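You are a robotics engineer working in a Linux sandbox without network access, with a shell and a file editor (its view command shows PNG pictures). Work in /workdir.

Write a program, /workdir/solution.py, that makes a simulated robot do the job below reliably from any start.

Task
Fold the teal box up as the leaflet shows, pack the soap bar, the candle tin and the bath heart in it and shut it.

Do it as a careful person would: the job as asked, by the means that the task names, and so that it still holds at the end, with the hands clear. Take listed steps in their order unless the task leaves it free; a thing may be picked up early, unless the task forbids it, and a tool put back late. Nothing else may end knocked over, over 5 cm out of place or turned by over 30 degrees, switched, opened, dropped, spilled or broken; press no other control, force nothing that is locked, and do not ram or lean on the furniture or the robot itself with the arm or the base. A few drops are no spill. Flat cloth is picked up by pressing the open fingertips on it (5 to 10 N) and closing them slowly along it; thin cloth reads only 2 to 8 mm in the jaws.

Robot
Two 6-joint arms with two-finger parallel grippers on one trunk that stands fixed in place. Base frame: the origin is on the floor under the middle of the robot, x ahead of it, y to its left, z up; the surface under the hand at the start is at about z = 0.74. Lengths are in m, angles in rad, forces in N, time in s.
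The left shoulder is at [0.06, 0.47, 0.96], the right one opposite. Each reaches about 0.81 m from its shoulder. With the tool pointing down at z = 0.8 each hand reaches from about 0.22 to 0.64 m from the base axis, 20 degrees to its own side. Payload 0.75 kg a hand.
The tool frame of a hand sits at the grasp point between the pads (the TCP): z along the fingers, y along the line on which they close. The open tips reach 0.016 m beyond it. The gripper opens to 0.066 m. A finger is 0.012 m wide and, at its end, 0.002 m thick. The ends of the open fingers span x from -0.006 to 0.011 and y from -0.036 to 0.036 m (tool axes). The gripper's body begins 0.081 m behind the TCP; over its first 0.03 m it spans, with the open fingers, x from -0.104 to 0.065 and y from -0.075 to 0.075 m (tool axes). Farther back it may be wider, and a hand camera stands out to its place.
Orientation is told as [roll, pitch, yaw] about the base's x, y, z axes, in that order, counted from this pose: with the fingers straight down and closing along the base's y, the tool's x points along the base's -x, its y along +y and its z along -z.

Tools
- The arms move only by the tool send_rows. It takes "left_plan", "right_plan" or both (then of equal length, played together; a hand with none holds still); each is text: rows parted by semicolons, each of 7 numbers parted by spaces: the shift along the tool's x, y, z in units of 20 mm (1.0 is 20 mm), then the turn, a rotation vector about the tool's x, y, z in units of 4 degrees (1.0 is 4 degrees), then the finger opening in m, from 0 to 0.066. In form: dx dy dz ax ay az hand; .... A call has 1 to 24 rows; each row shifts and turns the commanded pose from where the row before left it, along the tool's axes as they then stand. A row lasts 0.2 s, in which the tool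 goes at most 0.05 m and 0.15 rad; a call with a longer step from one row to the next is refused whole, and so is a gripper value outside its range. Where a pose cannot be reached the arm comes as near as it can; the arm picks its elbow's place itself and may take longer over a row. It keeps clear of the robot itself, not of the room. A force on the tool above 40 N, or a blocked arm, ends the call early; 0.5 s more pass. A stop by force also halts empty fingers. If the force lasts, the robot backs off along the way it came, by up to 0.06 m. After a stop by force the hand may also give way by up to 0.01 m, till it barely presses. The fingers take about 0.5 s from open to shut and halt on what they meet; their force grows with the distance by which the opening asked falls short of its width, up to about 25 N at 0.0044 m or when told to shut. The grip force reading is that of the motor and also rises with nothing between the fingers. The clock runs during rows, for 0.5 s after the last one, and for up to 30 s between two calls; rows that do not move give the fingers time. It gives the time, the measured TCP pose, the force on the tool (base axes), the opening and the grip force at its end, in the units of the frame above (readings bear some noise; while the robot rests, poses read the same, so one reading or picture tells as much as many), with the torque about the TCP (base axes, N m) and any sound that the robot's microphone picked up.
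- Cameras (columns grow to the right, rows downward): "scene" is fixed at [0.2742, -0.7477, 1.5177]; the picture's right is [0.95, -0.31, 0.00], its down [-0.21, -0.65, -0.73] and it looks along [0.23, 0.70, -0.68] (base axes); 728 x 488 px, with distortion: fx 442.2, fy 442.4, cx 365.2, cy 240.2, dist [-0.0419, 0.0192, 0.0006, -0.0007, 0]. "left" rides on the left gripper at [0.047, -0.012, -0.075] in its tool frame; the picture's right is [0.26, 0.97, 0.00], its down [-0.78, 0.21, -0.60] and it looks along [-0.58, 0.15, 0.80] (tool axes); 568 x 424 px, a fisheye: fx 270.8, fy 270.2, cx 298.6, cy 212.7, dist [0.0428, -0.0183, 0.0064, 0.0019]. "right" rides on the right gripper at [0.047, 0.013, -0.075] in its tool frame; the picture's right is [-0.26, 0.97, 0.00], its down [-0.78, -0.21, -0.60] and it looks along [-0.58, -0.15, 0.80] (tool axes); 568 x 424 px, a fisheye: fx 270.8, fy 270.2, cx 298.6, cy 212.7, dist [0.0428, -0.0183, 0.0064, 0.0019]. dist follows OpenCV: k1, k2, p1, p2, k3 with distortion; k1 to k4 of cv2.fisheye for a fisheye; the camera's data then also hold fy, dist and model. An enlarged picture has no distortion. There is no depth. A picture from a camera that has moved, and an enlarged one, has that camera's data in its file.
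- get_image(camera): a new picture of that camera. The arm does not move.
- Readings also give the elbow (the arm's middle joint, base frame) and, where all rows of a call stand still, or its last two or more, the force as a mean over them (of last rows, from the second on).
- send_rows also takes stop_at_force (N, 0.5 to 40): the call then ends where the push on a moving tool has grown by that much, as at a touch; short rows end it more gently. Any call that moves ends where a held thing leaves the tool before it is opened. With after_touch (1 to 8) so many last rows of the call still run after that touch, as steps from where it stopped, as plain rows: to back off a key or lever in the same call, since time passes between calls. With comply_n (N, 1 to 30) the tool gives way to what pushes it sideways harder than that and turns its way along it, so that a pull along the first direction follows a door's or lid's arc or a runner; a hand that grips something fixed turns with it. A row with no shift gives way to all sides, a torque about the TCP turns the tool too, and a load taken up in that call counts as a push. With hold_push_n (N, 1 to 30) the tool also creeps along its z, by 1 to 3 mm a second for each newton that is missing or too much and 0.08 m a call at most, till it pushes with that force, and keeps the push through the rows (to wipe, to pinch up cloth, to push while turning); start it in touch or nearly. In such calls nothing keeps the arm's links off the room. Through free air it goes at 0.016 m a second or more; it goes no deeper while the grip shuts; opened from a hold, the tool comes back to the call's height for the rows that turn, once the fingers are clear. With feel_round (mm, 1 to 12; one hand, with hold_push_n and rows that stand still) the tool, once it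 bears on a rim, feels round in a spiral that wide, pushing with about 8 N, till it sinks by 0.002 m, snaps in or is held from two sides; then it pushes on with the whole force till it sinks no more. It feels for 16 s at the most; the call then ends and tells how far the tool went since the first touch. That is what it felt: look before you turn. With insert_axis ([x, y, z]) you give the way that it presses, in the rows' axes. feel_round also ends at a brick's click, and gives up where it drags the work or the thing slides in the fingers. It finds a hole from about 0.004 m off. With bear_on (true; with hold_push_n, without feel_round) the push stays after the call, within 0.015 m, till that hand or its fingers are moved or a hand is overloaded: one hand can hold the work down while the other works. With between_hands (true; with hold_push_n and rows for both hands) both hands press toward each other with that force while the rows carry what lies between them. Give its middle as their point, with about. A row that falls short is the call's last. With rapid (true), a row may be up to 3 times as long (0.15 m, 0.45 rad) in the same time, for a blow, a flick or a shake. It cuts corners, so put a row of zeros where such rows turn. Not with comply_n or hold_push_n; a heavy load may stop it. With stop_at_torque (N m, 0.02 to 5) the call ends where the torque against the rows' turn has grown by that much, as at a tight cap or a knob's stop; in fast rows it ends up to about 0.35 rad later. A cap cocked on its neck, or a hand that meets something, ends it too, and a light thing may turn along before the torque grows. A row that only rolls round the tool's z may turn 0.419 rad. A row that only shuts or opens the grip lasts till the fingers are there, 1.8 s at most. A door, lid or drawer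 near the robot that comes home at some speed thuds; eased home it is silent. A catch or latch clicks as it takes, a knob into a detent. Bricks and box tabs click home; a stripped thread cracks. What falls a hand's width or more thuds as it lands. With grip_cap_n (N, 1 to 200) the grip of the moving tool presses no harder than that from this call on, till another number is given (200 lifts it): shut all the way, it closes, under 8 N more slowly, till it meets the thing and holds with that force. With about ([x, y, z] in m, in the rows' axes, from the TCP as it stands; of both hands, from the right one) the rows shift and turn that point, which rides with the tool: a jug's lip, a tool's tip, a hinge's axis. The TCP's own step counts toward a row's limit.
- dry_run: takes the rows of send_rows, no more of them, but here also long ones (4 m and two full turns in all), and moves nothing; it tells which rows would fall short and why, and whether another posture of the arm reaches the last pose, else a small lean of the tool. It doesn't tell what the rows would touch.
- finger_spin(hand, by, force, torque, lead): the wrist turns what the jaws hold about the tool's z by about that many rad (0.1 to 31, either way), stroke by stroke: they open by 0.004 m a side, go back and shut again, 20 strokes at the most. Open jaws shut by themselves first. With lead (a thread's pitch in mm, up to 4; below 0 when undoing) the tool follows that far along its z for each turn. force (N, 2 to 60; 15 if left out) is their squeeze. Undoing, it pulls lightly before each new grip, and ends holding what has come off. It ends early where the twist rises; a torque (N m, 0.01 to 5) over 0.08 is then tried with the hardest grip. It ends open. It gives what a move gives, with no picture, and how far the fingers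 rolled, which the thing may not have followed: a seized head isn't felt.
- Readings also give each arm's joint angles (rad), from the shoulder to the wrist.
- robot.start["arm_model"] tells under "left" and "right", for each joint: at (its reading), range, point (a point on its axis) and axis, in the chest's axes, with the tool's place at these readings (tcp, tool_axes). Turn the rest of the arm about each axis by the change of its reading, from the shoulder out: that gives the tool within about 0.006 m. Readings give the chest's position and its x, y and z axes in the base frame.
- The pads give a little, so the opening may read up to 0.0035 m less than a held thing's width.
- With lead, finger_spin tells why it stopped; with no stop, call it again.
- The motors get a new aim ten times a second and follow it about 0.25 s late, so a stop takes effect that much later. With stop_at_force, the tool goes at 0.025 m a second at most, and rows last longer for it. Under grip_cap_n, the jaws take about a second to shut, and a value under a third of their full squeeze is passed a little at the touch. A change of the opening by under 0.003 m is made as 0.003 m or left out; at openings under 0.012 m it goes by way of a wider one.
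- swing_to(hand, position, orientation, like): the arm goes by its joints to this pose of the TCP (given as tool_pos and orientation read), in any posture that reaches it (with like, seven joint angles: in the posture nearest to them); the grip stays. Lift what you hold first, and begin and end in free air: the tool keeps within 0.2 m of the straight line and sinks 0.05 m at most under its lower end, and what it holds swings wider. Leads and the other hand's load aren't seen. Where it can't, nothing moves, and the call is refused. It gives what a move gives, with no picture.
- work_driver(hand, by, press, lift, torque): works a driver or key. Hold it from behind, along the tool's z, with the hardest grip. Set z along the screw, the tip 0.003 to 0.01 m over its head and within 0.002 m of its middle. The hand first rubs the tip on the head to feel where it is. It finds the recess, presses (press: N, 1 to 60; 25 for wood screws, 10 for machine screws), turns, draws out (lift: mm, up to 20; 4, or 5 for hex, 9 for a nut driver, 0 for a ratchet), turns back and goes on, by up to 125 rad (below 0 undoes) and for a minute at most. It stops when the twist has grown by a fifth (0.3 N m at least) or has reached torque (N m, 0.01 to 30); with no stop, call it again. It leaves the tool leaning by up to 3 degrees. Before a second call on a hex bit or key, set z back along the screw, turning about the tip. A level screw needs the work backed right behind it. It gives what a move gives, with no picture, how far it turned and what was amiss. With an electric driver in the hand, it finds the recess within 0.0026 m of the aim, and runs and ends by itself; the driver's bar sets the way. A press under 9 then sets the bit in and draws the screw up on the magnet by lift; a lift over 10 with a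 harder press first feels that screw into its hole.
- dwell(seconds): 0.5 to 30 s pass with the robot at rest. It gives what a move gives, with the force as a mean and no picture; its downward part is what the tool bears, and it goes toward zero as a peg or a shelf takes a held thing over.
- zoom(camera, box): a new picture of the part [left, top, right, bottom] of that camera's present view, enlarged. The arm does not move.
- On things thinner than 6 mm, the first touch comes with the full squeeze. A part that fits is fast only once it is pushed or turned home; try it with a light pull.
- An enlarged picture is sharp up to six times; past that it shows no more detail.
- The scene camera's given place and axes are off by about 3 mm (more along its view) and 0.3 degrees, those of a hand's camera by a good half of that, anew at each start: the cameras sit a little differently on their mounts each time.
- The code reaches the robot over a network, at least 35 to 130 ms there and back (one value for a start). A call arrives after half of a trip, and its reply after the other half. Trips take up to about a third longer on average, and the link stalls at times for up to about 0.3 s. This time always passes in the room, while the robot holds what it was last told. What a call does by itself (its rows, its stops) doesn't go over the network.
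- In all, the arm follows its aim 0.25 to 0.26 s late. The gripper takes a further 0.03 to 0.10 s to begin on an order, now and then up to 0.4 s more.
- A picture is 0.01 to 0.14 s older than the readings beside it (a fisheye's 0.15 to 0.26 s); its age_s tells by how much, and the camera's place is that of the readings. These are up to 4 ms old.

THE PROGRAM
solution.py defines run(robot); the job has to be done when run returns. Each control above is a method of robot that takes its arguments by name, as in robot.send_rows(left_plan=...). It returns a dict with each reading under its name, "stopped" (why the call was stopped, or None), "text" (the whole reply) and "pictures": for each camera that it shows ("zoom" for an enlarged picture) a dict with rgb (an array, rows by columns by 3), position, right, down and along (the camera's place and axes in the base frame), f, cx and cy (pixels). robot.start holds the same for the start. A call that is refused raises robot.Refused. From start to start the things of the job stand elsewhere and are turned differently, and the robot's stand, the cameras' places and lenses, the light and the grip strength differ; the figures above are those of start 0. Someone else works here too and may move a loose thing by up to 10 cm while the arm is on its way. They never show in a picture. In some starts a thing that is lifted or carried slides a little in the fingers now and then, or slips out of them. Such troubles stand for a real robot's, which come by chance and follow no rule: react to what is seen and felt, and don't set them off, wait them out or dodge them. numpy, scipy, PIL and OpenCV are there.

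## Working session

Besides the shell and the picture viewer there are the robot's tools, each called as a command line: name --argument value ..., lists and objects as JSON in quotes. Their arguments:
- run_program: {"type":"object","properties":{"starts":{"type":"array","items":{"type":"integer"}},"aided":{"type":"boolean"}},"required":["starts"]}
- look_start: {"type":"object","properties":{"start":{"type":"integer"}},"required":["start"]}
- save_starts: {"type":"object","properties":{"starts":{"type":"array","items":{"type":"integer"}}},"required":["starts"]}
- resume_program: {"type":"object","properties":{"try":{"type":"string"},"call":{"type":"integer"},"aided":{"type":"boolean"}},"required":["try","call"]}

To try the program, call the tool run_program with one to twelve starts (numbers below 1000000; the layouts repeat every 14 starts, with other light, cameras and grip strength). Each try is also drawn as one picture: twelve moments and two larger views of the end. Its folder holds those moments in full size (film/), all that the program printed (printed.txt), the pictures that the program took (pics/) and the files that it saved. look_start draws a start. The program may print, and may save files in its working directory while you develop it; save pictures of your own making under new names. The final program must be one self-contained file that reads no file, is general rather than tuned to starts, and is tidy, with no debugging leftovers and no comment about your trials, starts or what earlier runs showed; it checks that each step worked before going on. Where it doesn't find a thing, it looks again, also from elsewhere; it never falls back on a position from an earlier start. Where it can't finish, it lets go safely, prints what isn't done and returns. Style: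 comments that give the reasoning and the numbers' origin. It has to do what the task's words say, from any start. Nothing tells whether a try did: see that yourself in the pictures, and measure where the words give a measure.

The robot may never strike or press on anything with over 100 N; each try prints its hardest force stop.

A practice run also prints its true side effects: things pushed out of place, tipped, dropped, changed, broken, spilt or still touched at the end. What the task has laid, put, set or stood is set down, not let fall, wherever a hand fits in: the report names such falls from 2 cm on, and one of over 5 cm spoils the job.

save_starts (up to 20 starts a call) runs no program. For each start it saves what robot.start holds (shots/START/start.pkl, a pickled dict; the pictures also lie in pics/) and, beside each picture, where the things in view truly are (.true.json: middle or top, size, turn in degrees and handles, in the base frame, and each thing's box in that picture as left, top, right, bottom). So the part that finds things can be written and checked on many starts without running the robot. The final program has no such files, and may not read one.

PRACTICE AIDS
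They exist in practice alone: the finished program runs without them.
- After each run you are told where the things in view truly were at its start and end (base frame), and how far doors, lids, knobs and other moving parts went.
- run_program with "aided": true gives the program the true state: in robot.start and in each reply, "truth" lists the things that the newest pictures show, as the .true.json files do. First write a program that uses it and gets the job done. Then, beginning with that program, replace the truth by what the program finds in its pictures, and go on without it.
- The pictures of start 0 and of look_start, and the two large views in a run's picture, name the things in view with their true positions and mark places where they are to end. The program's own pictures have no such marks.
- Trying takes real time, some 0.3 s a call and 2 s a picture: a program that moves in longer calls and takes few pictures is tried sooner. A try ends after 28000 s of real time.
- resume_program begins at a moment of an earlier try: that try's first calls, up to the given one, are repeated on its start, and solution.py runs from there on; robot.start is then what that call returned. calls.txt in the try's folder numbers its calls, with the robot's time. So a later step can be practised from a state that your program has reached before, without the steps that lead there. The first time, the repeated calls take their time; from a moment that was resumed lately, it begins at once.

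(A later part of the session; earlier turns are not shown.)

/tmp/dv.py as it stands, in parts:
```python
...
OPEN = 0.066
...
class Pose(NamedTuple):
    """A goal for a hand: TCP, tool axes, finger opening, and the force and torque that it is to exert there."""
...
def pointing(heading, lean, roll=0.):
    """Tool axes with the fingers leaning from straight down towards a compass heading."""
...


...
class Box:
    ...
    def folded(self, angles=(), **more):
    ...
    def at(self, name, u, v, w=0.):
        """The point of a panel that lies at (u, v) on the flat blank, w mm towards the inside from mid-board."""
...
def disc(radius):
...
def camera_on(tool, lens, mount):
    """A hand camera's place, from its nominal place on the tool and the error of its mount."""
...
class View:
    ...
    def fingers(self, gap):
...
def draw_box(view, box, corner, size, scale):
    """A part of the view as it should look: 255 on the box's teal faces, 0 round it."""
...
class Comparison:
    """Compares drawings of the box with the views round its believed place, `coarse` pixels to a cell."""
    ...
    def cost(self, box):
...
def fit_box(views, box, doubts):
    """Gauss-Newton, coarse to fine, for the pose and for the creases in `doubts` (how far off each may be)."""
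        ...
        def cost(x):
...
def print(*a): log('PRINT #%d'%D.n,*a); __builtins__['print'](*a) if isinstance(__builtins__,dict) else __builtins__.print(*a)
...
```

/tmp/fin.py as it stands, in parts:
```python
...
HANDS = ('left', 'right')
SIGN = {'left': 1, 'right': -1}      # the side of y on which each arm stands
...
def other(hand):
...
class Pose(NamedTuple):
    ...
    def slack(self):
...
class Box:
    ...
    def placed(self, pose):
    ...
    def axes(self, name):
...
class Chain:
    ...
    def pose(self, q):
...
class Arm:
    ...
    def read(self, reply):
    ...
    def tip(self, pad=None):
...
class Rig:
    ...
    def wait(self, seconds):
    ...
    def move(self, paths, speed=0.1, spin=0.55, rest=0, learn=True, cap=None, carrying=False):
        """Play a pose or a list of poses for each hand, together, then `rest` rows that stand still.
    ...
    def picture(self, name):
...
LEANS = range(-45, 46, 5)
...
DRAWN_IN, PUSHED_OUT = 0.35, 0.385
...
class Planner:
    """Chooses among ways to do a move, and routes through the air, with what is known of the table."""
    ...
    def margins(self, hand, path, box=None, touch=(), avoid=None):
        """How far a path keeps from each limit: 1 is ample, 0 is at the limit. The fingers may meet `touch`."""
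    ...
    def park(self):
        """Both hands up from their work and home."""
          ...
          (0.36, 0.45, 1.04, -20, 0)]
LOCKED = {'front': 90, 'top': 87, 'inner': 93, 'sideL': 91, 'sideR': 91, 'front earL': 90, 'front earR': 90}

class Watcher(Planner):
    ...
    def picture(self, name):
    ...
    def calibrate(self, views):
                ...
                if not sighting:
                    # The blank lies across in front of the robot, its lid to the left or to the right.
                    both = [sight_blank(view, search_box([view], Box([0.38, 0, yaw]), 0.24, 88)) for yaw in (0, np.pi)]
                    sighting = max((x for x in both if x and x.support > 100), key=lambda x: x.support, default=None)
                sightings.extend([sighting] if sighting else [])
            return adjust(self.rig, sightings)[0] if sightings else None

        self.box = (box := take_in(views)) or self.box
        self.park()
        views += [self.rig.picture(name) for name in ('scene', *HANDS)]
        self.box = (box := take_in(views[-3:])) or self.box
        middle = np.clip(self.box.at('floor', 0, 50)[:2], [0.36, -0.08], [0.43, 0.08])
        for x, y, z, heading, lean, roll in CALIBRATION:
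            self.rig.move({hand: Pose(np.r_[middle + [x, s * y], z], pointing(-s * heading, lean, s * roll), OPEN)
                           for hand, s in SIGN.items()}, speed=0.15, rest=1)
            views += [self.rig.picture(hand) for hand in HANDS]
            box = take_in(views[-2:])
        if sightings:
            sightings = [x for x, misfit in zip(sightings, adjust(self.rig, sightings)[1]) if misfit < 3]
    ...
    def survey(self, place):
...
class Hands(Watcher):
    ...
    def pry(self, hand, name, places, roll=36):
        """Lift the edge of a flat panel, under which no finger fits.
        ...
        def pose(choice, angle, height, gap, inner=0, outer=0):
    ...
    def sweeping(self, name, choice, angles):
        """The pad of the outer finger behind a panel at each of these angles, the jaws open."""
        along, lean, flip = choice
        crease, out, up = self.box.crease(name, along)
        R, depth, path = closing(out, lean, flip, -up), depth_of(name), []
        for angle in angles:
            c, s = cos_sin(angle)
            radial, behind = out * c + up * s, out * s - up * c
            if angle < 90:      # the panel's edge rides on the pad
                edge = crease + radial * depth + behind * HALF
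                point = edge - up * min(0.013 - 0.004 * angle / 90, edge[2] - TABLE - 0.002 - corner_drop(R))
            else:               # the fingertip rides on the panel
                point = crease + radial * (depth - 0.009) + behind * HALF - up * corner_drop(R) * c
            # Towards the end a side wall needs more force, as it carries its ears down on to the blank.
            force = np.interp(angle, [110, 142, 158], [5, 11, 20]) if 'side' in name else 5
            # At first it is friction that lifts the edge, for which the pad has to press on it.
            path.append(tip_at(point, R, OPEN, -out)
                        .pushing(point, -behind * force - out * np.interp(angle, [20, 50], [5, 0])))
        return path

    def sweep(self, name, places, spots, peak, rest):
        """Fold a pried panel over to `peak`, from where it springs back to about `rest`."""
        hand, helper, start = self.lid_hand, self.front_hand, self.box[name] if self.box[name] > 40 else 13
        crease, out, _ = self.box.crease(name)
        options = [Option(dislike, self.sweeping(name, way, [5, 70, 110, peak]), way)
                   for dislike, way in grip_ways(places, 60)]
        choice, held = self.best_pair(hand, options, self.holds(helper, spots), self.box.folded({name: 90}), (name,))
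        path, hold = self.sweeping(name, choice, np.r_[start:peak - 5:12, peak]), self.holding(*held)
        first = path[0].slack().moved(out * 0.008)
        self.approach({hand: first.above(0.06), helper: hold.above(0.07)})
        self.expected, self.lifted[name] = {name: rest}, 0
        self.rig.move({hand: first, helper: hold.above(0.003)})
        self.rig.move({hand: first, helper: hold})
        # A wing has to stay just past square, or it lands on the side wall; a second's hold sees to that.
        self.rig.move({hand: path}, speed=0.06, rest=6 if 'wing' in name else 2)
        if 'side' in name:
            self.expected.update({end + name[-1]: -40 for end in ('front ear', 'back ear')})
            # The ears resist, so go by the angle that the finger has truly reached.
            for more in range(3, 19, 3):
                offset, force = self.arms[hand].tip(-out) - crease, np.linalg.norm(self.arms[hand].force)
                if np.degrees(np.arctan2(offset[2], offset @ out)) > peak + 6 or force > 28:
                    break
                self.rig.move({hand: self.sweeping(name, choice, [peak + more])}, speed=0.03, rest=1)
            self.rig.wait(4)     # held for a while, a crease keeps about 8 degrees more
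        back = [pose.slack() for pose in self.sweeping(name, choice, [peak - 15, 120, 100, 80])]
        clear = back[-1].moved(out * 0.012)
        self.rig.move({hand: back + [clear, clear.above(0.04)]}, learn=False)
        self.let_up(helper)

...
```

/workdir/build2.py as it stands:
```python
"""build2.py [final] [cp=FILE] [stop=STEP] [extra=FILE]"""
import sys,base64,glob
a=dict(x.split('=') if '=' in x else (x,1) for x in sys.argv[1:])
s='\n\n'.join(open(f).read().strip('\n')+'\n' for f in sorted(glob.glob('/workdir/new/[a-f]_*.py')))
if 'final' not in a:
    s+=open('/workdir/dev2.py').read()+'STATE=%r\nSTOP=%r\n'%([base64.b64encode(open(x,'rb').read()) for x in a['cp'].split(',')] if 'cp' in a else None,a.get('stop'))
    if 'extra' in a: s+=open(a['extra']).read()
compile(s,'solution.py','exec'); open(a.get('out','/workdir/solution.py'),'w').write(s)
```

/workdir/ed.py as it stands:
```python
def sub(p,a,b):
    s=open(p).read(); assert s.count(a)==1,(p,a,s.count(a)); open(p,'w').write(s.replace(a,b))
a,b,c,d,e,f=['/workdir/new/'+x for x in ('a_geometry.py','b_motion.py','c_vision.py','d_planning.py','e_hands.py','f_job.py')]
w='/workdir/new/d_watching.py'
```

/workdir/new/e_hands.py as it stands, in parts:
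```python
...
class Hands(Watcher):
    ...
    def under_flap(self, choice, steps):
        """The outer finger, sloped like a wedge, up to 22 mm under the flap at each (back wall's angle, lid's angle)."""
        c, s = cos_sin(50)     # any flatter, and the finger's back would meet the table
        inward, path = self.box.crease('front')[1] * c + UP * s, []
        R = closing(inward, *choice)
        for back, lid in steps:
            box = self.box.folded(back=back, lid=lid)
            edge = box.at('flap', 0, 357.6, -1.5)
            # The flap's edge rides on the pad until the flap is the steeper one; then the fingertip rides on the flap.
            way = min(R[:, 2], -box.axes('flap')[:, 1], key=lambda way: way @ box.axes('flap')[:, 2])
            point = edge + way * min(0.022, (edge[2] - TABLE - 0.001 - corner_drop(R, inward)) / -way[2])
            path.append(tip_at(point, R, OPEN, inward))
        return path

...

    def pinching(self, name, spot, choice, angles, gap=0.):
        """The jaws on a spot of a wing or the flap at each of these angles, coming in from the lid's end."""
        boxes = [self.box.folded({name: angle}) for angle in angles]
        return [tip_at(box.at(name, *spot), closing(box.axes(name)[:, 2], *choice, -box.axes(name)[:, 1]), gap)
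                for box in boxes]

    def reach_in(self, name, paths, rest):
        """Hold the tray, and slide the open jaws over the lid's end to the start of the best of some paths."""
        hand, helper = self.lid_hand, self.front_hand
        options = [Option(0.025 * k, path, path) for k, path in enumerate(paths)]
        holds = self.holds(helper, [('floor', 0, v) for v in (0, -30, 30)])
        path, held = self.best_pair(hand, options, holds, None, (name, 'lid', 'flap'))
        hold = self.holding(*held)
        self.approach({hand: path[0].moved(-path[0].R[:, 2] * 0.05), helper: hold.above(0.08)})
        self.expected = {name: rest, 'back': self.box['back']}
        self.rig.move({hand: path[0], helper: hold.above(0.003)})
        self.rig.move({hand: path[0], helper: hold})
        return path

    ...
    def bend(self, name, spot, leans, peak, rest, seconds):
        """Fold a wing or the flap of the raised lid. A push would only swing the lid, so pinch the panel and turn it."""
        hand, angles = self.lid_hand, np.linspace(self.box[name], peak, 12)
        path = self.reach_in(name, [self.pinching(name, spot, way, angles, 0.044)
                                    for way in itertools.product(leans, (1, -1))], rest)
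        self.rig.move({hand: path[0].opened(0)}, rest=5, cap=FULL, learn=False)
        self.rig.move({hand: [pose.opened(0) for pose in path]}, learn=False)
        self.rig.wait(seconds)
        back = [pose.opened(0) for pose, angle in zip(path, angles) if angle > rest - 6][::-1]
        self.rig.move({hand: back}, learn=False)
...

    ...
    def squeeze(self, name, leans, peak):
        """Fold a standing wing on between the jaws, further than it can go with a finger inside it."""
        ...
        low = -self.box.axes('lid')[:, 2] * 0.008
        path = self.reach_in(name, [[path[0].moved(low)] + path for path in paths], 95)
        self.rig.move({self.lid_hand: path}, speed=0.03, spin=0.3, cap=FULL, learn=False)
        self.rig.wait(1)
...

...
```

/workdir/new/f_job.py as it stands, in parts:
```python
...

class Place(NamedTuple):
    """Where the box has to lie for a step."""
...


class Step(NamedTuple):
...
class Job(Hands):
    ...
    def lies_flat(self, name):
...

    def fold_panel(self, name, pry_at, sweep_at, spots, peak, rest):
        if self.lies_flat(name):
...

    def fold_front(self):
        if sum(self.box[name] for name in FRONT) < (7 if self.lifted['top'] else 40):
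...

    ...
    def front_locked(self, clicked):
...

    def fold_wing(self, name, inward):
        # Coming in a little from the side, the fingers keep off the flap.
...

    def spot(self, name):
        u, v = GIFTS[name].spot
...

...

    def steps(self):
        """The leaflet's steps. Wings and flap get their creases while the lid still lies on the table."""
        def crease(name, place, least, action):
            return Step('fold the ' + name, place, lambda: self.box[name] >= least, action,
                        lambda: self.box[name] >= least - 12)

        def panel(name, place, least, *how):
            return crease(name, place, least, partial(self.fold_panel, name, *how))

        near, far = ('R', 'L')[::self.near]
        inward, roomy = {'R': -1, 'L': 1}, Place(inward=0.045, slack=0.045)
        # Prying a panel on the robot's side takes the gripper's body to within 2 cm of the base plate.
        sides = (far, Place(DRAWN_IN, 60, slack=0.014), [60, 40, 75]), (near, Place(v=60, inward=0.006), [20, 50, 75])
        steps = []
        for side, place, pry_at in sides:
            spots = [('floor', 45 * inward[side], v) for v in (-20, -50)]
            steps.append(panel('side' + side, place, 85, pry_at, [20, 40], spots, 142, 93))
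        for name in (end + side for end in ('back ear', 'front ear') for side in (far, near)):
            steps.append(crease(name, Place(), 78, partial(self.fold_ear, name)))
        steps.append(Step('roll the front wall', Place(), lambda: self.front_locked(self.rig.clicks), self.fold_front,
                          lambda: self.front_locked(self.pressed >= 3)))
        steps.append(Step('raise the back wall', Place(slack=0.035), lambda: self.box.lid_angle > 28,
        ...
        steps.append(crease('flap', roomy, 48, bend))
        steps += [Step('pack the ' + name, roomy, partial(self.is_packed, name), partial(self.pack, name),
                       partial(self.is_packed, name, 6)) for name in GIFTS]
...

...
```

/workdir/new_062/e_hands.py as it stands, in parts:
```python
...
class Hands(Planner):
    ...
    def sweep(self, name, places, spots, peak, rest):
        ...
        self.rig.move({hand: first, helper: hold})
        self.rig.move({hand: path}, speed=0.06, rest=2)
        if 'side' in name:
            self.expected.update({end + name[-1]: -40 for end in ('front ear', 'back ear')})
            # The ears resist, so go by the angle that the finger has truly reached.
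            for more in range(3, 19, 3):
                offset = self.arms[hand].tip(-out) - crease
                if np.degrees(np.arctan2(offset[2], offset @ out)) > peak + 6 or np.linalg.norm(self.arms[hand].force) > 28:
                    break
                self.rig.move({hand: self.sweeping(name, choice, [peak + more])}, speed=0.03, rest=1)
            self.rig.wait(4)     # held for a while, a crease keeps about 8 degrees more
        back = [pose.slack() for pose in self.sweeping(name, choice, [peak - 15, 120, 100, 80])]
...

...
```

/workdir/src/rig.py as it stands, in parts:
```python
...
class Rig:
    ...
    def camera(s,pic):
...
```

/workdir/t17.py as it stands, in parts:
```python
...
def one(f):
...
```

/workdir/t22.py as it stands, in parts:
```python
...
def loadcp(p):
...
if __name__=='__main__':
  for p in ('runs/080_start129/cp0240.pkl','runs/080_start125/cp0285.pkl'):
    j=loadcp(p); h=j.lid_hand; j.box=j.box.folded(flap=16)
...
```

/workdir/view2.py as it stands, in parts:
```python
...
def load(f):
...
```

```bash
cd /workdir; d=$(ls -d runs/* | tail -1); echo $d; cut -c1-130 $d/log.txt
```

```text
runs/084_start129
#288 fold the wingR 
   held #300 back 36 lid 6 flap 0 wR 167 F [1.6 0.5 0.5] w 9.0
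  look #308 730s (373,-10,1.7) w0.000 e(0,-3,0.2) back 41 wR 99/98 soap(597,283)e4 candle(446,-470)e2 bath(547,386)e3
#308 fold the wingL 
   held #318 back 38 lid 3 flap -23 wL 132 F [-1.2 -0.5 -1.5] w 2.0
  look #327 770s (372,-10,1.5) w0.000 e(0,-2,0.1) back 40 wL 75/74
#327 fold the wingL 
   held #339 back 38 lid 5 flap -3 wL 162 wR 98 F [-1.7  0.   0.6] w 8.6
  look #348 809s (372,-12,0.6) w0.000 e(-0,-2,0.1) back 39 wL 96/93
#348 fold the flap 
   held #358 lid 10 flap 121 wL 93 wR 98 F [-3.1  5.3  3.4] w 1.8
  look #367 845s (371,-15,0.3) w0.000 e(0,-2,0.2) back 36 flap 5/65
#367 fold the flap 
   held #377 lid 7 flap 133 wL 93 wR 98 F [-2.6  5.1  1.8] w 0.0
  look #386 881s (370,-16,0.2) w0.000 e(0,-1,0.2) back 36 flap 75/75 soap(610,278)e15 candle(446,-470)e2 bath(547,386)e3
stopped on purpose
end #386 881 s {('fold the sideR', 'preparing'): 3, 'fold the wingL': 3, 'fold the wingR': 4}
```

```bash
cd /workdir; cat view2.py | head -40; sed -n '/^def draw_box/,/^def search_box/p' new/c_vision.py
```

```text
"""view2.py cols width files... : sheet of saved views with the believed box drawn in (o = overlay of errors)"""
from lib2 import *
import sys,types
_m=types.ModuleType('solmod'); sys.modules['solmod']=_m
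for c in (Pose,Box,Chain,Row,Arm,Rig,Find,Leaflet,Job,View,Sighting,Place): setattr(_m,c.__name__,c)
def load(f):
    d=pickle.load(open(f,'rb')); d['pic']['rgb']=cv2.imdecode(d['pic']['rgb'],1); v=View(d['name'],d['pic']); v.lens=d['lens']
    if d['lens'] is not None: v.known*=1-cv2.dilate(v.fingers(d.get('width',OPEN)),disc(3))
    v.camera=Pose(*d['camera']); v.d=d; v.box=Box(*d['box'])
    if d['leaflet']: v.ignore(d['leaflet'].tiles())
    return v
def overlay(v,box,plain=False):
    im=(255*(v.d['pic']['rgb'][...,::-1]/255.)**0.75).astype(np.uint8).copy()
    if plain: return im
    s=silhouette(v,box); im[s^cv2.erode(s.astype(np.uint8),disc(1)).astype(bool)]=(0,255,255)
    im[(thick(s!=(v.teal>0.5),2)*v.known)>0]=(255,0,255); return im
if __name__=='__main__':
    c=int(sys.argv[1]); w=int(sys.argv[2]); plain='plain' in sys.argv; run=sorted(glob.glob('runs/*%s*'%([a[4:] for a in sys.argv if a.startswith('run=')]+[''])[0]))[-1]
    fs=sum([sorted(glob.glob('%s/v%04d_*.pkl'%(run,int(g)))) for g in sys.argv[3:] if g.isdigit()],[]); h=int(w*424/568)
    W=np.zeros((h*((len(fs)+c-1)//c),w*c,3),np.uint8)
    for i,f in enumerate(fs):
        v=load(f); im=cv2.resize(overlay(v,v.box,plain),(w,h),interpolation=cv2.INTER_AREA)
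        cv2.putText(im,f.split('/')[-1][:-4],(3,16),0,0.55,(0,0,255),2); W[i//c*h:i//c*h+h,i%c*w:i%c*w+w]=im
    cv2.imwrite('pics/s.png',W)
def draw_box(view, box, corner, size, scale):
    """A part of the view as it should look: 255 on the box's teal faces, 0 round it."""
    origins, axes = map(np.array, zip(*box.frames.values()))
    eye = np.einsum('kij,ki->kj', axes, view.camera.p - origins)
    a, b = (origins[RIM_PANEL] + np.einsum('nij,nj->ni', axes[RIM_PANEL], end) for end in (RIM_FROM, RIM_TO))
    near = (axes[:, :, 2] * HALF * np.sign(eye[:, 2:]))[RIM_PANEL]
    edges = (view.project(np.stack([a + near, b + near, b - near, a - near], 1)) - corner + 0.5) * scale - 0.5
    edges = np.round(edges * 16).astype(np.int32)
    facing = ((eye[RIM_PANEL] - RIM_FROM) * RIM_OUT).sum(1) > 0
    cut = facing & RIM_CUT
    # A cut edge is hidden where the line from it to the camera goes through a panel.
    middle = np.einsum('kij,nki->nkj', axes, (a + b)[cut, None] / 2 - origins)
    part = middle[..., 2] / (middle[..., 2] - eye[:, 2])
    hit = middle + part[..., None] * (eye - middle)
    inside = ((hit > PANEL_LOW) & (hit < PANEL_HIGH))[..., :2].all(-1)
    hidden = ((part > 0) & (part < 1) & (np.abs(middle[..., 2]) > 0.001) & inside).any(1)
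    image = np.zeros((int(size[1] * scale), int(size[0] * scale)), np.uint8)
    for number in range(len(PANELS)):
        cv2.fillPoly(image, [edges[RIM_PANEL == number, 0]], 255, shift=4)
    brown = np.zeros_like(image)
    for canvas, quads in ((image, edges[facing & ~RIM_CUT]), (brown, edges[cut][~hidden])):
        for quad in quads:
            cv2.fillConvexPoly(canvas, quad, 255, shift=4)
    # A cut edge is only a pixel or two wide, so that teal behind it blurs into it.
    return np.where(brown > 0, image // 2, image)


def silhouette(view, box):
    return draw_box(view, box, 0, view.teal.shape[::-1], 1) > 0


def wrongness(views, box, tolerance=0.005):
    """The share of the box's visible area in which model and pictures disagree over more than the tolerance."""
    wrong = area = 0
    for view in views:
        drawn, seen = silhouette(view, box), view.teal > 0.5
        radius = round(tolerance / 2 * np.clip(view.focal[0] / box.distance(view.camera.p), 800, 3200))
        wrong += (thick(drawn != seen, radius) * view.known).sum()
        area += ((drawn | seen) * view.known).sum()
    return wrong / (area + 6000)


class Comparison:
    """Compares drawings of the box with the views round its believed place, `coarse` pixels to a cell."""

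    def __init__(self, views, box, coarse):
        self.coarse, self.parts = coarse, []
        for view in views:
            pixels = view.project(box.corners())
            corner = np.maximum(pixels.min(0) - 16 * coarse, 0).astype(int)
            size = (np.minimum(pixels.max(0) + 16 * coarse, view.teal.shape[::-1]) - corner).astype(int) // 4 * 4
            if size.min() >= 16:
                window = np.s_[corner[1]:corner[1] + size[1], corner[0]:corner[0] + size[0]]
                self.parts.append((view, corner, size, *(self.cells(x[window], size) for x in (view.teal, view.known))))

    def cells(self, image, size):
        return cv2.resize(image, tuple(size // self.coarse), interpolation=cv2.INTER_AREA).astype(np.float32)

    def errors(self, box):
        errors = [np.zeros(1)]
        for view, corner, size, teal, known in self.parts:
            drawn = self.cells(draw_box(view, box, corner, size, 2 / self.coarse), size) / 255
            errors.append(cv2.GaussianBlur((drawn - teal) * known, (0, 0), 1.2).ravel())
        return np.concatenate(errors) * self.coarse

    def cost(self, box):
        return np.square(self.errors(box)).sum()


def fit_box(views, box, doubts):
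    """Gauss-Newton, coarse to fine, for the pose and for the creases in `doubts` (how far off each may be)."""
    names = list(doubts)
    x = first = np.r_[box.pose, [box[name] for name in names]]
    # What the pictures do not show stays as believed; one doubt's worth of change weighs as much as 3 wrong pixels.
    prior = 3 / np.r_[0.01, 0.01, 0.06, list(doubts.values())] ** 2

    def model(x):
        return Box(x[:3], {**box.angles, **dict(zip(names, x[3:]))})

    for coarse in (4, 2, 1):
        comparison = Comparison(views, model(x), coarse)
        # Each of these steps moves the box's outline by about a cell.
        step = coarse * np.r_[0.0008, 0.0008, 0.004, [0.4 if name in ('back', 'lid') else 1.5 for name in names]]

        def cost(x):
            return comparison.cost(model(x)) + prior @ (x - first) ** 2

        for _ in range(8):
            J = np.array([comparison.errors(model(x + d)) - comparison.errors(model(x - d)) for d in np.diag(step)]) / 2
            change = step * np.linalg.solve(J @ J.T + np.diag(prior * step ** 2),
                                            J @ comparison.errors(model(x)) + prior * step * (x - first))
            costs = [cost(x - k * change) for k in (0, 0.5, 1, 2)]
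            x = x - (0, 0.5, 1, 2)[np.argmin(costs)] * change
            if costs[0] - min(costs) < 1:
                break
    return model(x)


def scan_creases(views, box, names):
    """Try each of these creases through its whole range, since a fold may have taken or not."""
    comparison = Comparison(views, box, 2)
    for name in names:
        low, step = (-60 if 'ear' in name else 0), (3 if name in ('back', 'lid') else 5)
        box = min((box.folded({name: angle}) for angle in np.r_[box[name], low:125:step]),
                  key=lambda trial: comparison.cost(trial) + 0.2 * abs(trial[name] - box[name]))
    return box


def search_box(views, box, reach, twist):
```

```bash
cd /workdir; python3 view2.py 3 520 run=084 348 366 367; cat lib2.py | head; cat > t23.py <<'E'
from view2 import *
V=[load(f) for f in sorted(glob.glob('runs/084_start129/v036[67]*.pkl'))]
box=fit_box(V,V[0].box,{}); print({k:round(box[k]) for k in ('back','lid','flap')})
C=Comparison(V,box,2)
for back in (32,34,36,38,40,42): print(back,[int(C.cost(box.folded(back=back,flap=x))) for x in range(-5,100,10)])
E
python3 t23.py
```

```text
import glob,os
exec(''.join(open(f).read() for f in sorted(glob.glob('/workdir/new/[a-f]_*.py'))))
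import pickle,json,time
np.set_printoptions(precision=1,suppress=True,linewidth=200)
def start_of(k): return pickle.load(open(f'/workdir/shots/{k}/start.pkl','rb'))
def truth_of(k):
    T={}
    for f in glob.glob(f'/workdir/shots/{k}/pics/*.true.json'):
        d=json.load(open(f)); d=d if isinstance(d,list) else d.get('things',d)
        T.update({t['name']:t for t in d})
{'back': 39, 'lid': 4, 'flap': 64}
32 [1736, 1462, 1097, 962, 984, 1045, 1124, 1152, 1212, 1334, 1538]
34 [1228, 924, 646, 592, 695, 772, 749, 748, 747, 849, 1039]
36 [739, 442, 264, 367, 413, 407, 396, 384, 359, 401, 574]
38 [330, 136, 187, 193, 191, 181, 142, 117, 124, 140, 279]
40 [216, 608, 512, 514, 498, 445, 463, 478, 498, 522, 593]
42 [1164, 1565, 1506, 1453, 1449, 1465, 1540, 1591, 1637, 1638, 1642]
```

View /workdir/pics/s.png

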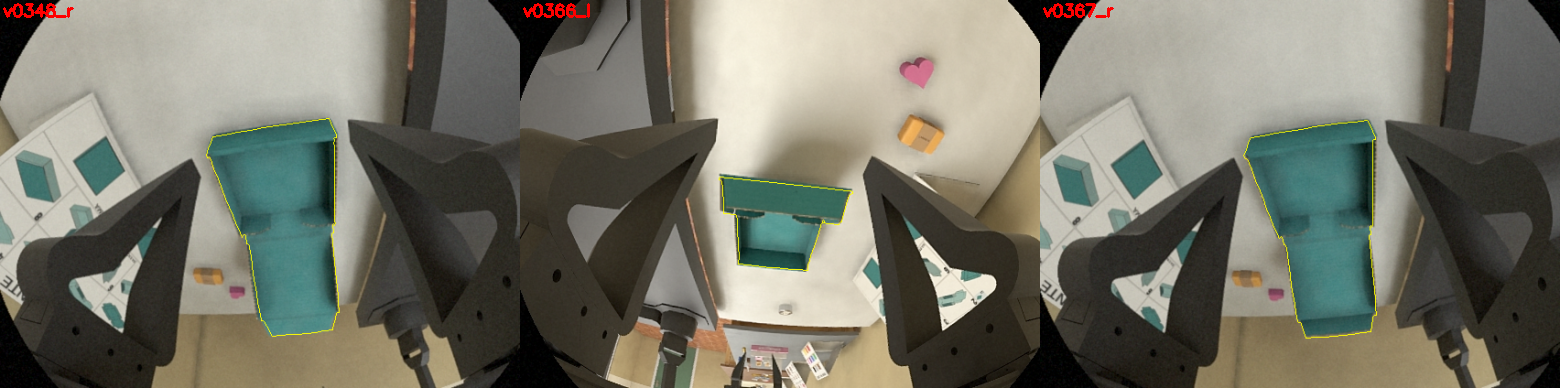

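```bash
cd /workdir; cat > t23.py <<'E'
from view2 import *
import copy,zlib
V=[load(f) for f in sorted(glob.glob('runs/084_start129/v036[67]*.pkl'))]
box0=fit_box(V,V[0].box,{}); mask=1-cv2.dilate(V[0].fingers(OPEN),disc(3))
for x,y,z in ((0.36,0.38,1.05),(0.36,0.33,1.06),(0.36,0.28,1.06),(0.36,0.23,1.06),(0.28,0.33,1.05)):
    out=[]
    for back,lid in ((28,4),(38,5),(47,10)):
        box=box0.folded(back=back,lid=lid); W=[copy.copy(v) for v in V]
        W[0].camera=camera_on(Pose(np.array([x,y,z]),pointing(-97,5)),W[0].lens,np.zeros(6)); W[0].known=mask.astype(np.float32)
        for w in W: w.teal=cv2.resize(draw_box(w,box,0,w.teal.shape[::-1],2),w.teal.shape[::-1],interpolation=cv2.INTER_AREA).astype(np.float32)/255
        C=Comparison(W,box,2)
        def alt(**k): return int(C.cost(fit_box(W,box.folded(k),{'back':40,'lid':6}))-C.cost(box))
        out.append((alt(flap=5),alt(flap=40),alt(wingL=80),alt(wingR=80),alt(wingL=20)))
    print(x,y,z,out)
E
python3 t23.py
```

```text
0.36 0.38 1.05 [(68, 99, 263, 327, 1591), (9, 51, 230, 233, 1183), (236, 36, 242, 209, 1112)]
0.36 0.33 1.06 [(143, 117, 320, 374, 1675), (32, 83, 272, 314, 1383), (379, 72, 267, 223, 941)]
0.36 0.28 1.06 [(210, 76, 368, 442, 2306), (85, 121, 324, 380, 1480), (65, 154, 224, 194, 931)]
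0.36 0.23 1.06 [(241, 139, 468, 500, 2675), (170, 84, 379, 429, 2271), (69, 179, 280, 241, 1248)]
0.28 0.33 1.05 [(227, 151, 187, 256, 1959), (33, 36, 167, 223, 1253), (83, 7, 189, 191, 950)]
```

```bash
cd /workdir; sed -i 's/^for x,y,z in .*/for x,y,z,lean in ((0.36,0.33,1.06,-10),(0.36,0.28,1.06,-10),(0.36,0.25,1.05,-15),(0.36,0.2,1.05,-25)):/; s/pointing(-97,5)/pointing(-97,lean)/' t23.py; python3 t23.py
```

```text
0.36 0.33 1.06 [(165, 65, 336, 391, 1738), (49, 90, 297, 338, 1549), (355, 85, 271, 223, 954)]
0.36 0.28 1.06 [(188, 83, 383, 443, 1532), (92, 123, 300, 344, 1247), (50, 113, 257, 198, 1006)]
0.36 0.25 1.05 [(218, 130, 356, 474, 1401), (128, 67, 286, 346, 1155), (32, 123, 308, 267, 1092)]
0.36 0.2 1.05 [(193, 124, 334, 518, 1599), (234, 108, 291, 371, 1129), (116, 186, 271, 284, 1016)]
```

```bash
cd /workdir; cat > t24.py <<'E'
from view2 import *
V=[load(f) for f in sorted(glob.glob('runs/084_start129/v036[67]*.pkl'))]
box=fit_box(V,V[0].box,{}); ims=[]
print(box.at('lid',0,315)*1000, box.at('flap',0,357)*1000, box.folded(flap=5).at('flap',0,357)*1000, V[0].camera.p*1000)
for x,y,z,lean in ((0.36,0.38,1.05,5),(0.36,0.25,1.05,-15)):
    v=V[0]; v.camera=camera_on(Pose(np.array([x,y,z]),pointing(-97,lean)),v.lens,np.zeros(6)); print(v.camera.p*1000)
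    a,b=(draw_box(v,B,0,v.teal.shape[::-1],1) for B in (box,box.folded(flap=5)))
    ims.append(np.dstack([a,b,(v.fingers(OPEN)*120).astype(np.uint8)]))
cv2.imwrite('pics/s.png',cv2.resize(np.hstack(ims),None,fx=0.7,fy=0.7))
E
python3 t24.py
```

```text
[370.  244.7 891. ] [370.1 233.1 931.1] [369.8 272.9 922.2] [ 355.   434.2 1119.2]
[ 354.7  434.4 1121.2]
[ 351.3  277.1 1135.2]
```

View /workdir/pics/s.png

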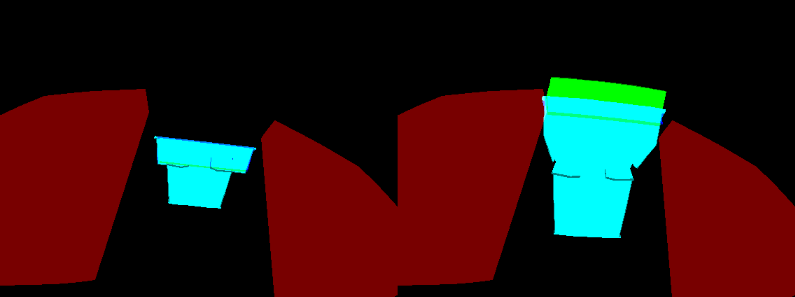

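```bash
cd /workdir; sed -i 's/^for x,y,z,lean in .*/for x,y,z,hd,lean in ((0.47,0.27,1.02,-170,0),(0.47,0.32,1.02,-145,0),(0.45,0.33,1.0,-135,0),(0.24,0.30,1.02,-45,0),(0.22,0.25,1.02,-20,0),(0.22,0.33,1.0,-50,5)):/; s/pointing(-97,lean)/pointing(hd,lean)/; s/print(x,y,z,out)/print(x,y,z,out,np.degrees(Reach("left",[Pose(np.array([x,y,z]),pointing(hd,lean))]).q[0]).round())/' t23.py; python3 t23.py
```

```text
0.47 0.27 1.02 [(806, 184, 326, 282, 1384), (668, 259, 290, 266, 1303), (595, 470, 219, 194, 926)] [  26.   19.   71.    0.   89. -144.]
0.47 0.32 1.02 [(415, 148, 275, 244, 1332), (269, 229, 245, 233, 1321), (553, 102, 214, 191, 929)] [  20.   15.   77.    0.   87. -125.]
0.45 0.33 1.0 [(350, 240, 284, 257, 1352), (303, 314, 235, 247, 1209), (525, 114, 200, 196, 919)] [  20.   11.   87.   -0.   82. -115.]
0.24 0.3 1.02 [(591, 108, 205, 336, 2132), (407, 239, 205, 292, 1346), (669, 131, 223, 195, 949)] [ 43. -21. 119.  -0.  82.  -2.]
0.22 0.25 1.02 [(1067, 350, 215, 365, 2456), (808, 120, 197, 322, 1996), (435, 302, 205, 233, 938)] [ 54. -16. 114.  -0.  81.  34.]
0.22 0.33 1.0 [(521, 223, 196, 303, 1710), (347, 300, 195, 249, 1010), (539, 127, 230, 198, 946)] [ 40. -30. 130.   1.  76. -10.]
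```

```bash
cd /workdir; python3 - <<'E'
from ed import *
sub(w,"""        self.park()
        views = [self.picture(hand) for hand in HANDS]
""","""        # Seen along the box, a flat flap on a slightly higher lid has the same outline as a folded one.
        aside = self.survey(ASIDE) if 'flap' in self.expected and 20 < self.box.lid_angle < 90 else []
        self.park()
        views = [self.picture(hand) for hand in HANDS] + aside
""")
sub(w,"LOCKED = {","ASIDE = 0.47, 0.27, 1.02, 165, 0     # across the box, with the leaflet behind the cameras\nLOCKED = {")
sub(e,"""    def reach_in(self, name, paths, rest):""","""    def reach_in(self, name, paths, expected):""")
sub(e,"self.expected = {name: rest, 'back': self.box['back']}","self.expected = expected")
sub(e,"""        path = self.reach_in(name, [self.pinching(name, spot, way, angles, 0.044)
                                    for way in itertools.product(leans, (1, -1))], rest)
""","""        paths = [self.pinching(name, spot, way, angles) for way in itertools.product(leans, (1, -1))]
        # In turning a wing, the inner finger presses the pried flap straight again.
        path = self.reach_in(name, paths, {'flap': 0, name: rest})
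""")
sub(e,"def pinching(self, name, spot, choice, angles, gap=0.):","def pinching(self, name, spot, choice, angles):")
sub(e,'"""The jaws on a spot of a wing','"""The open jaws round a spot of a wing')
sub(e,"-box.axes(name)[:, 1]), gap)\n","-box.axes(name)[:, 1]), 0.044)\n")
sub(e,"for path in paths], 95)","for path in paths], {name: 95})")
sub(e,'"""Fold a wing or the flap of the raised lid. A push would only swing the lid, so pinch the panel and turn it."""','"""Pinch a wing or the flap and turn it, since a push would only swing the raised lid."""')
sub(e,'''"""The outer finger, sloped like a wedge, up to 22 mm under the flap at each (back wall's angle, lid's angle)."""''','''"""The outer finger, sloped like a wedge, 22 mm under the flap at each (back wall's angle, lid's angle)."""''')
# sweeping is now for the side walls alone
sub(e,'"""The pad of the outer finger behind a panel at','"""The pad of the outer finger behind a side wall at')
sub(e,"""            # Towards the end a side wall needs more force, as it carries its ears down on to the blank.
            force = np.interp(angle, [110, 142, 158], [5, 11, 20]) if 'side' in name else 5
""","""            # Towards the end the wall needs more force, as it carries its ears down on to the blank.
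            force = np.interp(angle, [110, 142, 158], [5, 11, 20])
""")
sub(e,'''    def sweep(self, name, places, spots, peak, rest):
        """Fold a pried panel over''','''    def sweep(self, name, places, spots, peak, rest):
        """Fold a pried side wall over''')
s=open(e).read()
i=s.index("        # A wing has to stay just past square, or it lands"); j=s.index("        back = [pose.slack() for pose in self.sweeping(")
s=s[:i]+'''        self.rig.move({hand: path}, speed=0.06, rest=2)
        self.expected.update({end + name[-1]: -40 for end in ('front ear', 'back ear')})
        # The ears resist, so go by the angle that the finger has truly reached.
        for more in range(3, 19, 3):
            offset, force = self.arms[hand].tip(-out) - crease, np.linalg.norm(self.arms[hand].force)
            if np.degrees(np.arctan2(offset[2], offset @ out)) > peak + 6 or force > 28:
                break
            self.rig.move({hand: self.sweeping(name, choice, [peak + more])}, speed=0.03, rest=1)
        self.rig.wait(4)     # held for a while, a crease keeps about 8 degrees more
'''+s[j:]
open(e,'w').write(s)
s=open(f).read()
i=s.index("    def fold_panel"); j=s.index("    def fold_front")
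s=s[:i]+'''    def fold_side(self, side, pry_at):
        name, rest = 'side' + side, 93
        if self.lies_flat(name):
            self.pry(self.lid_hand, name, pry_at)
        else:
            # A crease keeps about 0.6 of its fold, so one that has come out short is taken that much further.
            more = (rest - self.box[name]) / 0.6 if self.box[name] > rest - 30 else 0
            spots = [('floor', 45 * INWARD[side], v) for v in (-20, -50)]
            self.sweep(name, [20, 40], spots, min(142 + more, 150), rest)

'''+s[j:]
i=s.index("    def fold_wing"); j=s.index("    def spot(")
s=s[:i]+'''    def fold_wing(self, side):
        # Coming in a little from the side, the fingers keep off the flap.
        name, leans = 'wing' + side, INWARD[side] * np.array([20, 25, 15, 10])
        if self.box[name] < 50:
            self.bend(name, (-110 * INWARD[side], 279), leans, 135, 72, 2)
        else:
            self.squeeze(name, leans, 168 if self.count['fold the ' + name] < 3 else 175)

    def fold_flap(self):
        # It is bent no more than it must be, as only its spring against the front wall holds the lid.
        more = min(15, (64 - self.box['flap']) / 0.6) if self.box['flap'] > 34 else 0
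        self.bend('flap', (0, 335), sorted(LEANS, key=abs), 123 + more, 64, 0.5)

'''+s[j:]
i=s.index("    def steps(self)"); j=s.index("        steps += [Step('pack the '")
s=s[:i]+'''    def steps(self):
        """The leaflet's steps in its order: side walls, ears, front wall, back wall, wings and flap, lid."""
        def crease(name, place, least, *action):
            return Step('fold the ' + name, place, lambda: self.box[name] >= least, partial(*action),
                        lambda: self.box[name] >= least - 12)

        near, far = ('R', 'L')[::self.near]
        roomy, by_lid = Place(inward=0.045, slack=0.045), Place(v=240, inward=0.04, slack=0.045)
        # Prying a panel on the robot's side takes the gripper's body to within 2 cm of the base plate.
        steps = [crease('side' + far, Place(DRAWN_IN, 60, slack=0.014), 85, self.fold_side, far, [60, 40, 75]),
                 crease('side' + near, Place(v=60, inward=0.006), 85, self.fold_side, near, [20, 50, 75])]
        for name in (end + side for end in ('back ear', 'front ear') for side in (far, near)):
            steps.append(crease(name, Place(), 78, self.fold_ear, name))
        steps.append(Step('roll the front wall', Place(), lambda: self.front_locked(self.rig.clicks), self.fold_front,
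                          lambda: self.front_locked(self.pressed >= 3)))
        steps.append(Step('raise the back wall', Place(v=240, slack=0.035), lambda: self.box.lid_angle > 28,
                          self.fold_back, lambda: self.box.lid_angle > 22))
        # A wing has to stay about square, or it lands on the side wall.
        steps += [crease('wing' + side, by_lid, 86, self.fold_wing, side) for side in (far, near)]
        steps.append(crease('flap', by_lid, 48, self.fold_flap))
'''+s[j:]
s=s.replace("class Place(NamedTuple):","INWARD = {'R': -1, 'L': 1}     # along u, from each side of the box\n\n\nclass Place(NamedTuple):",1)
open(f,'w').write(s)
E
head -8 new/f_job.py; python3 build2.py final out=/tmp/fin.py; python3 lint.py
cat > t25.py <<'E'
from t22 import *
class Got(Exception): pass
def bp(self,hand,options,helpers,box=None,touch=(),helper_touch=()):
    import t22; t22.log=lambda *a,**k:None
    a,b=BP(self,hand,options,helpers,box,touch,helper_touch); A=[x for x in options if x.choice is a][0]; B=[x for x in helpers if x.choice is b][0]
    m={**self.margins(hand,A.path,box,touch,B.path),**{'H'+k:v for k,v in self.margins(other(hand),B.path,box,helper_touch).items()}}
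    raise Got(' '.join('%s=%.1f'%(k[:8].replace(' ','_'),v) for k,v in m.items() if v<0.05))
BP=Planner.best_pair; Planner.best_pair=bp
for p in ('runs/080_start129/cp0240.pkl','runs/080_start125/cp0285.pkl'):
    j=loadcp(p)
    for dx,dy,yaw,back,lid in ((0,0,0,36,6),(-0.04,0,0,36,6),(0.02,0,0,36,6),(0,0,0,25,3),(-0.04,0,0,25,3),(0,0,0,48,12),(0,0.04,0,40,8),(0,-0.04,0,40,8),(0,0,8,36,6),(0,0,-8,36,6)):
        base=j.box.placed(j.stations[PUSHED_OUT]+[dx,dy*SIGN[j.lid_hand],np.radians(yaw)]).folded(back=back,lid=lid); near,far=('R','L')[::j.near]; out=[]
        for tag,ang,act in (('bF',{'flap':18},lambda:j.fold_wing(far)),('sF',{'wing'+far:73},lambda:j.fold_wing(far)),('bN',{'wing'+far:95},lambda:j.fold_wing(near)),('sN',{'wing'+far:95,'wing'+near:73},lambda:j.fold_wing(near)),('fl',{'wingL':95,'wingR':95},j.fold_flap)):
            j.box=base.folded({'flap':0,'wingL':0,'wingR':0,**ang})
            try: act()
            except Got as g: out+=['%s: %s'%(tag,g)]*bool(str(g))
        __builtins__.print(dx,dy,yaw,back+lid,' | '.join(out))
E
python3 t25.py
```

```text
# ---------------------------------------------------------------- the job

INWARD = {'R': -1, 'L': 1}     # along u, from each side of the box


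class Place(NamedTuple):
    """Where the box has to lie for a step."""
    station: float = PUSHED_OUT
unused run
2330 lines
0 0 0 42 
-0.04 0 0 42 
0.02 0 0 42 
0 0 0 28 sF: gifts=-0.1 box=-0.1
-0.04 0 0 28 sF: box=-0.1 | bN: stand=-0.5
0 0 0 60 
0 0.04 0 48 
0 -0.04 0 48 
0 0 8 42 
0 0 -8 42 
0 0 0 42 
-0.04 0 0 42 
0.02 0 0 42 
0 0 0 28 sF: gifts=-0.5 box=-0.1
-0.04 0 0 28 sF: box=-0.1 | bN: stand=-0.5
0 0 0 60 
0 0.04 0 48 
0 -0.04 0 48 
0 0 8 42 
0 0 -8 42 
```

```bash
cd /workdir; python3 - <<'E'
from ed import *
sub(f,"lambda: self.box.lid_angle > 28,","lambda: self.box.lid_angle > 32,")
E
rm -rf new_085; cp -r new new_085; python3 build2.py; df -h /workdir | tail -1
```

```text
/dev/vda        252G  6.9G   75G   9% /
```

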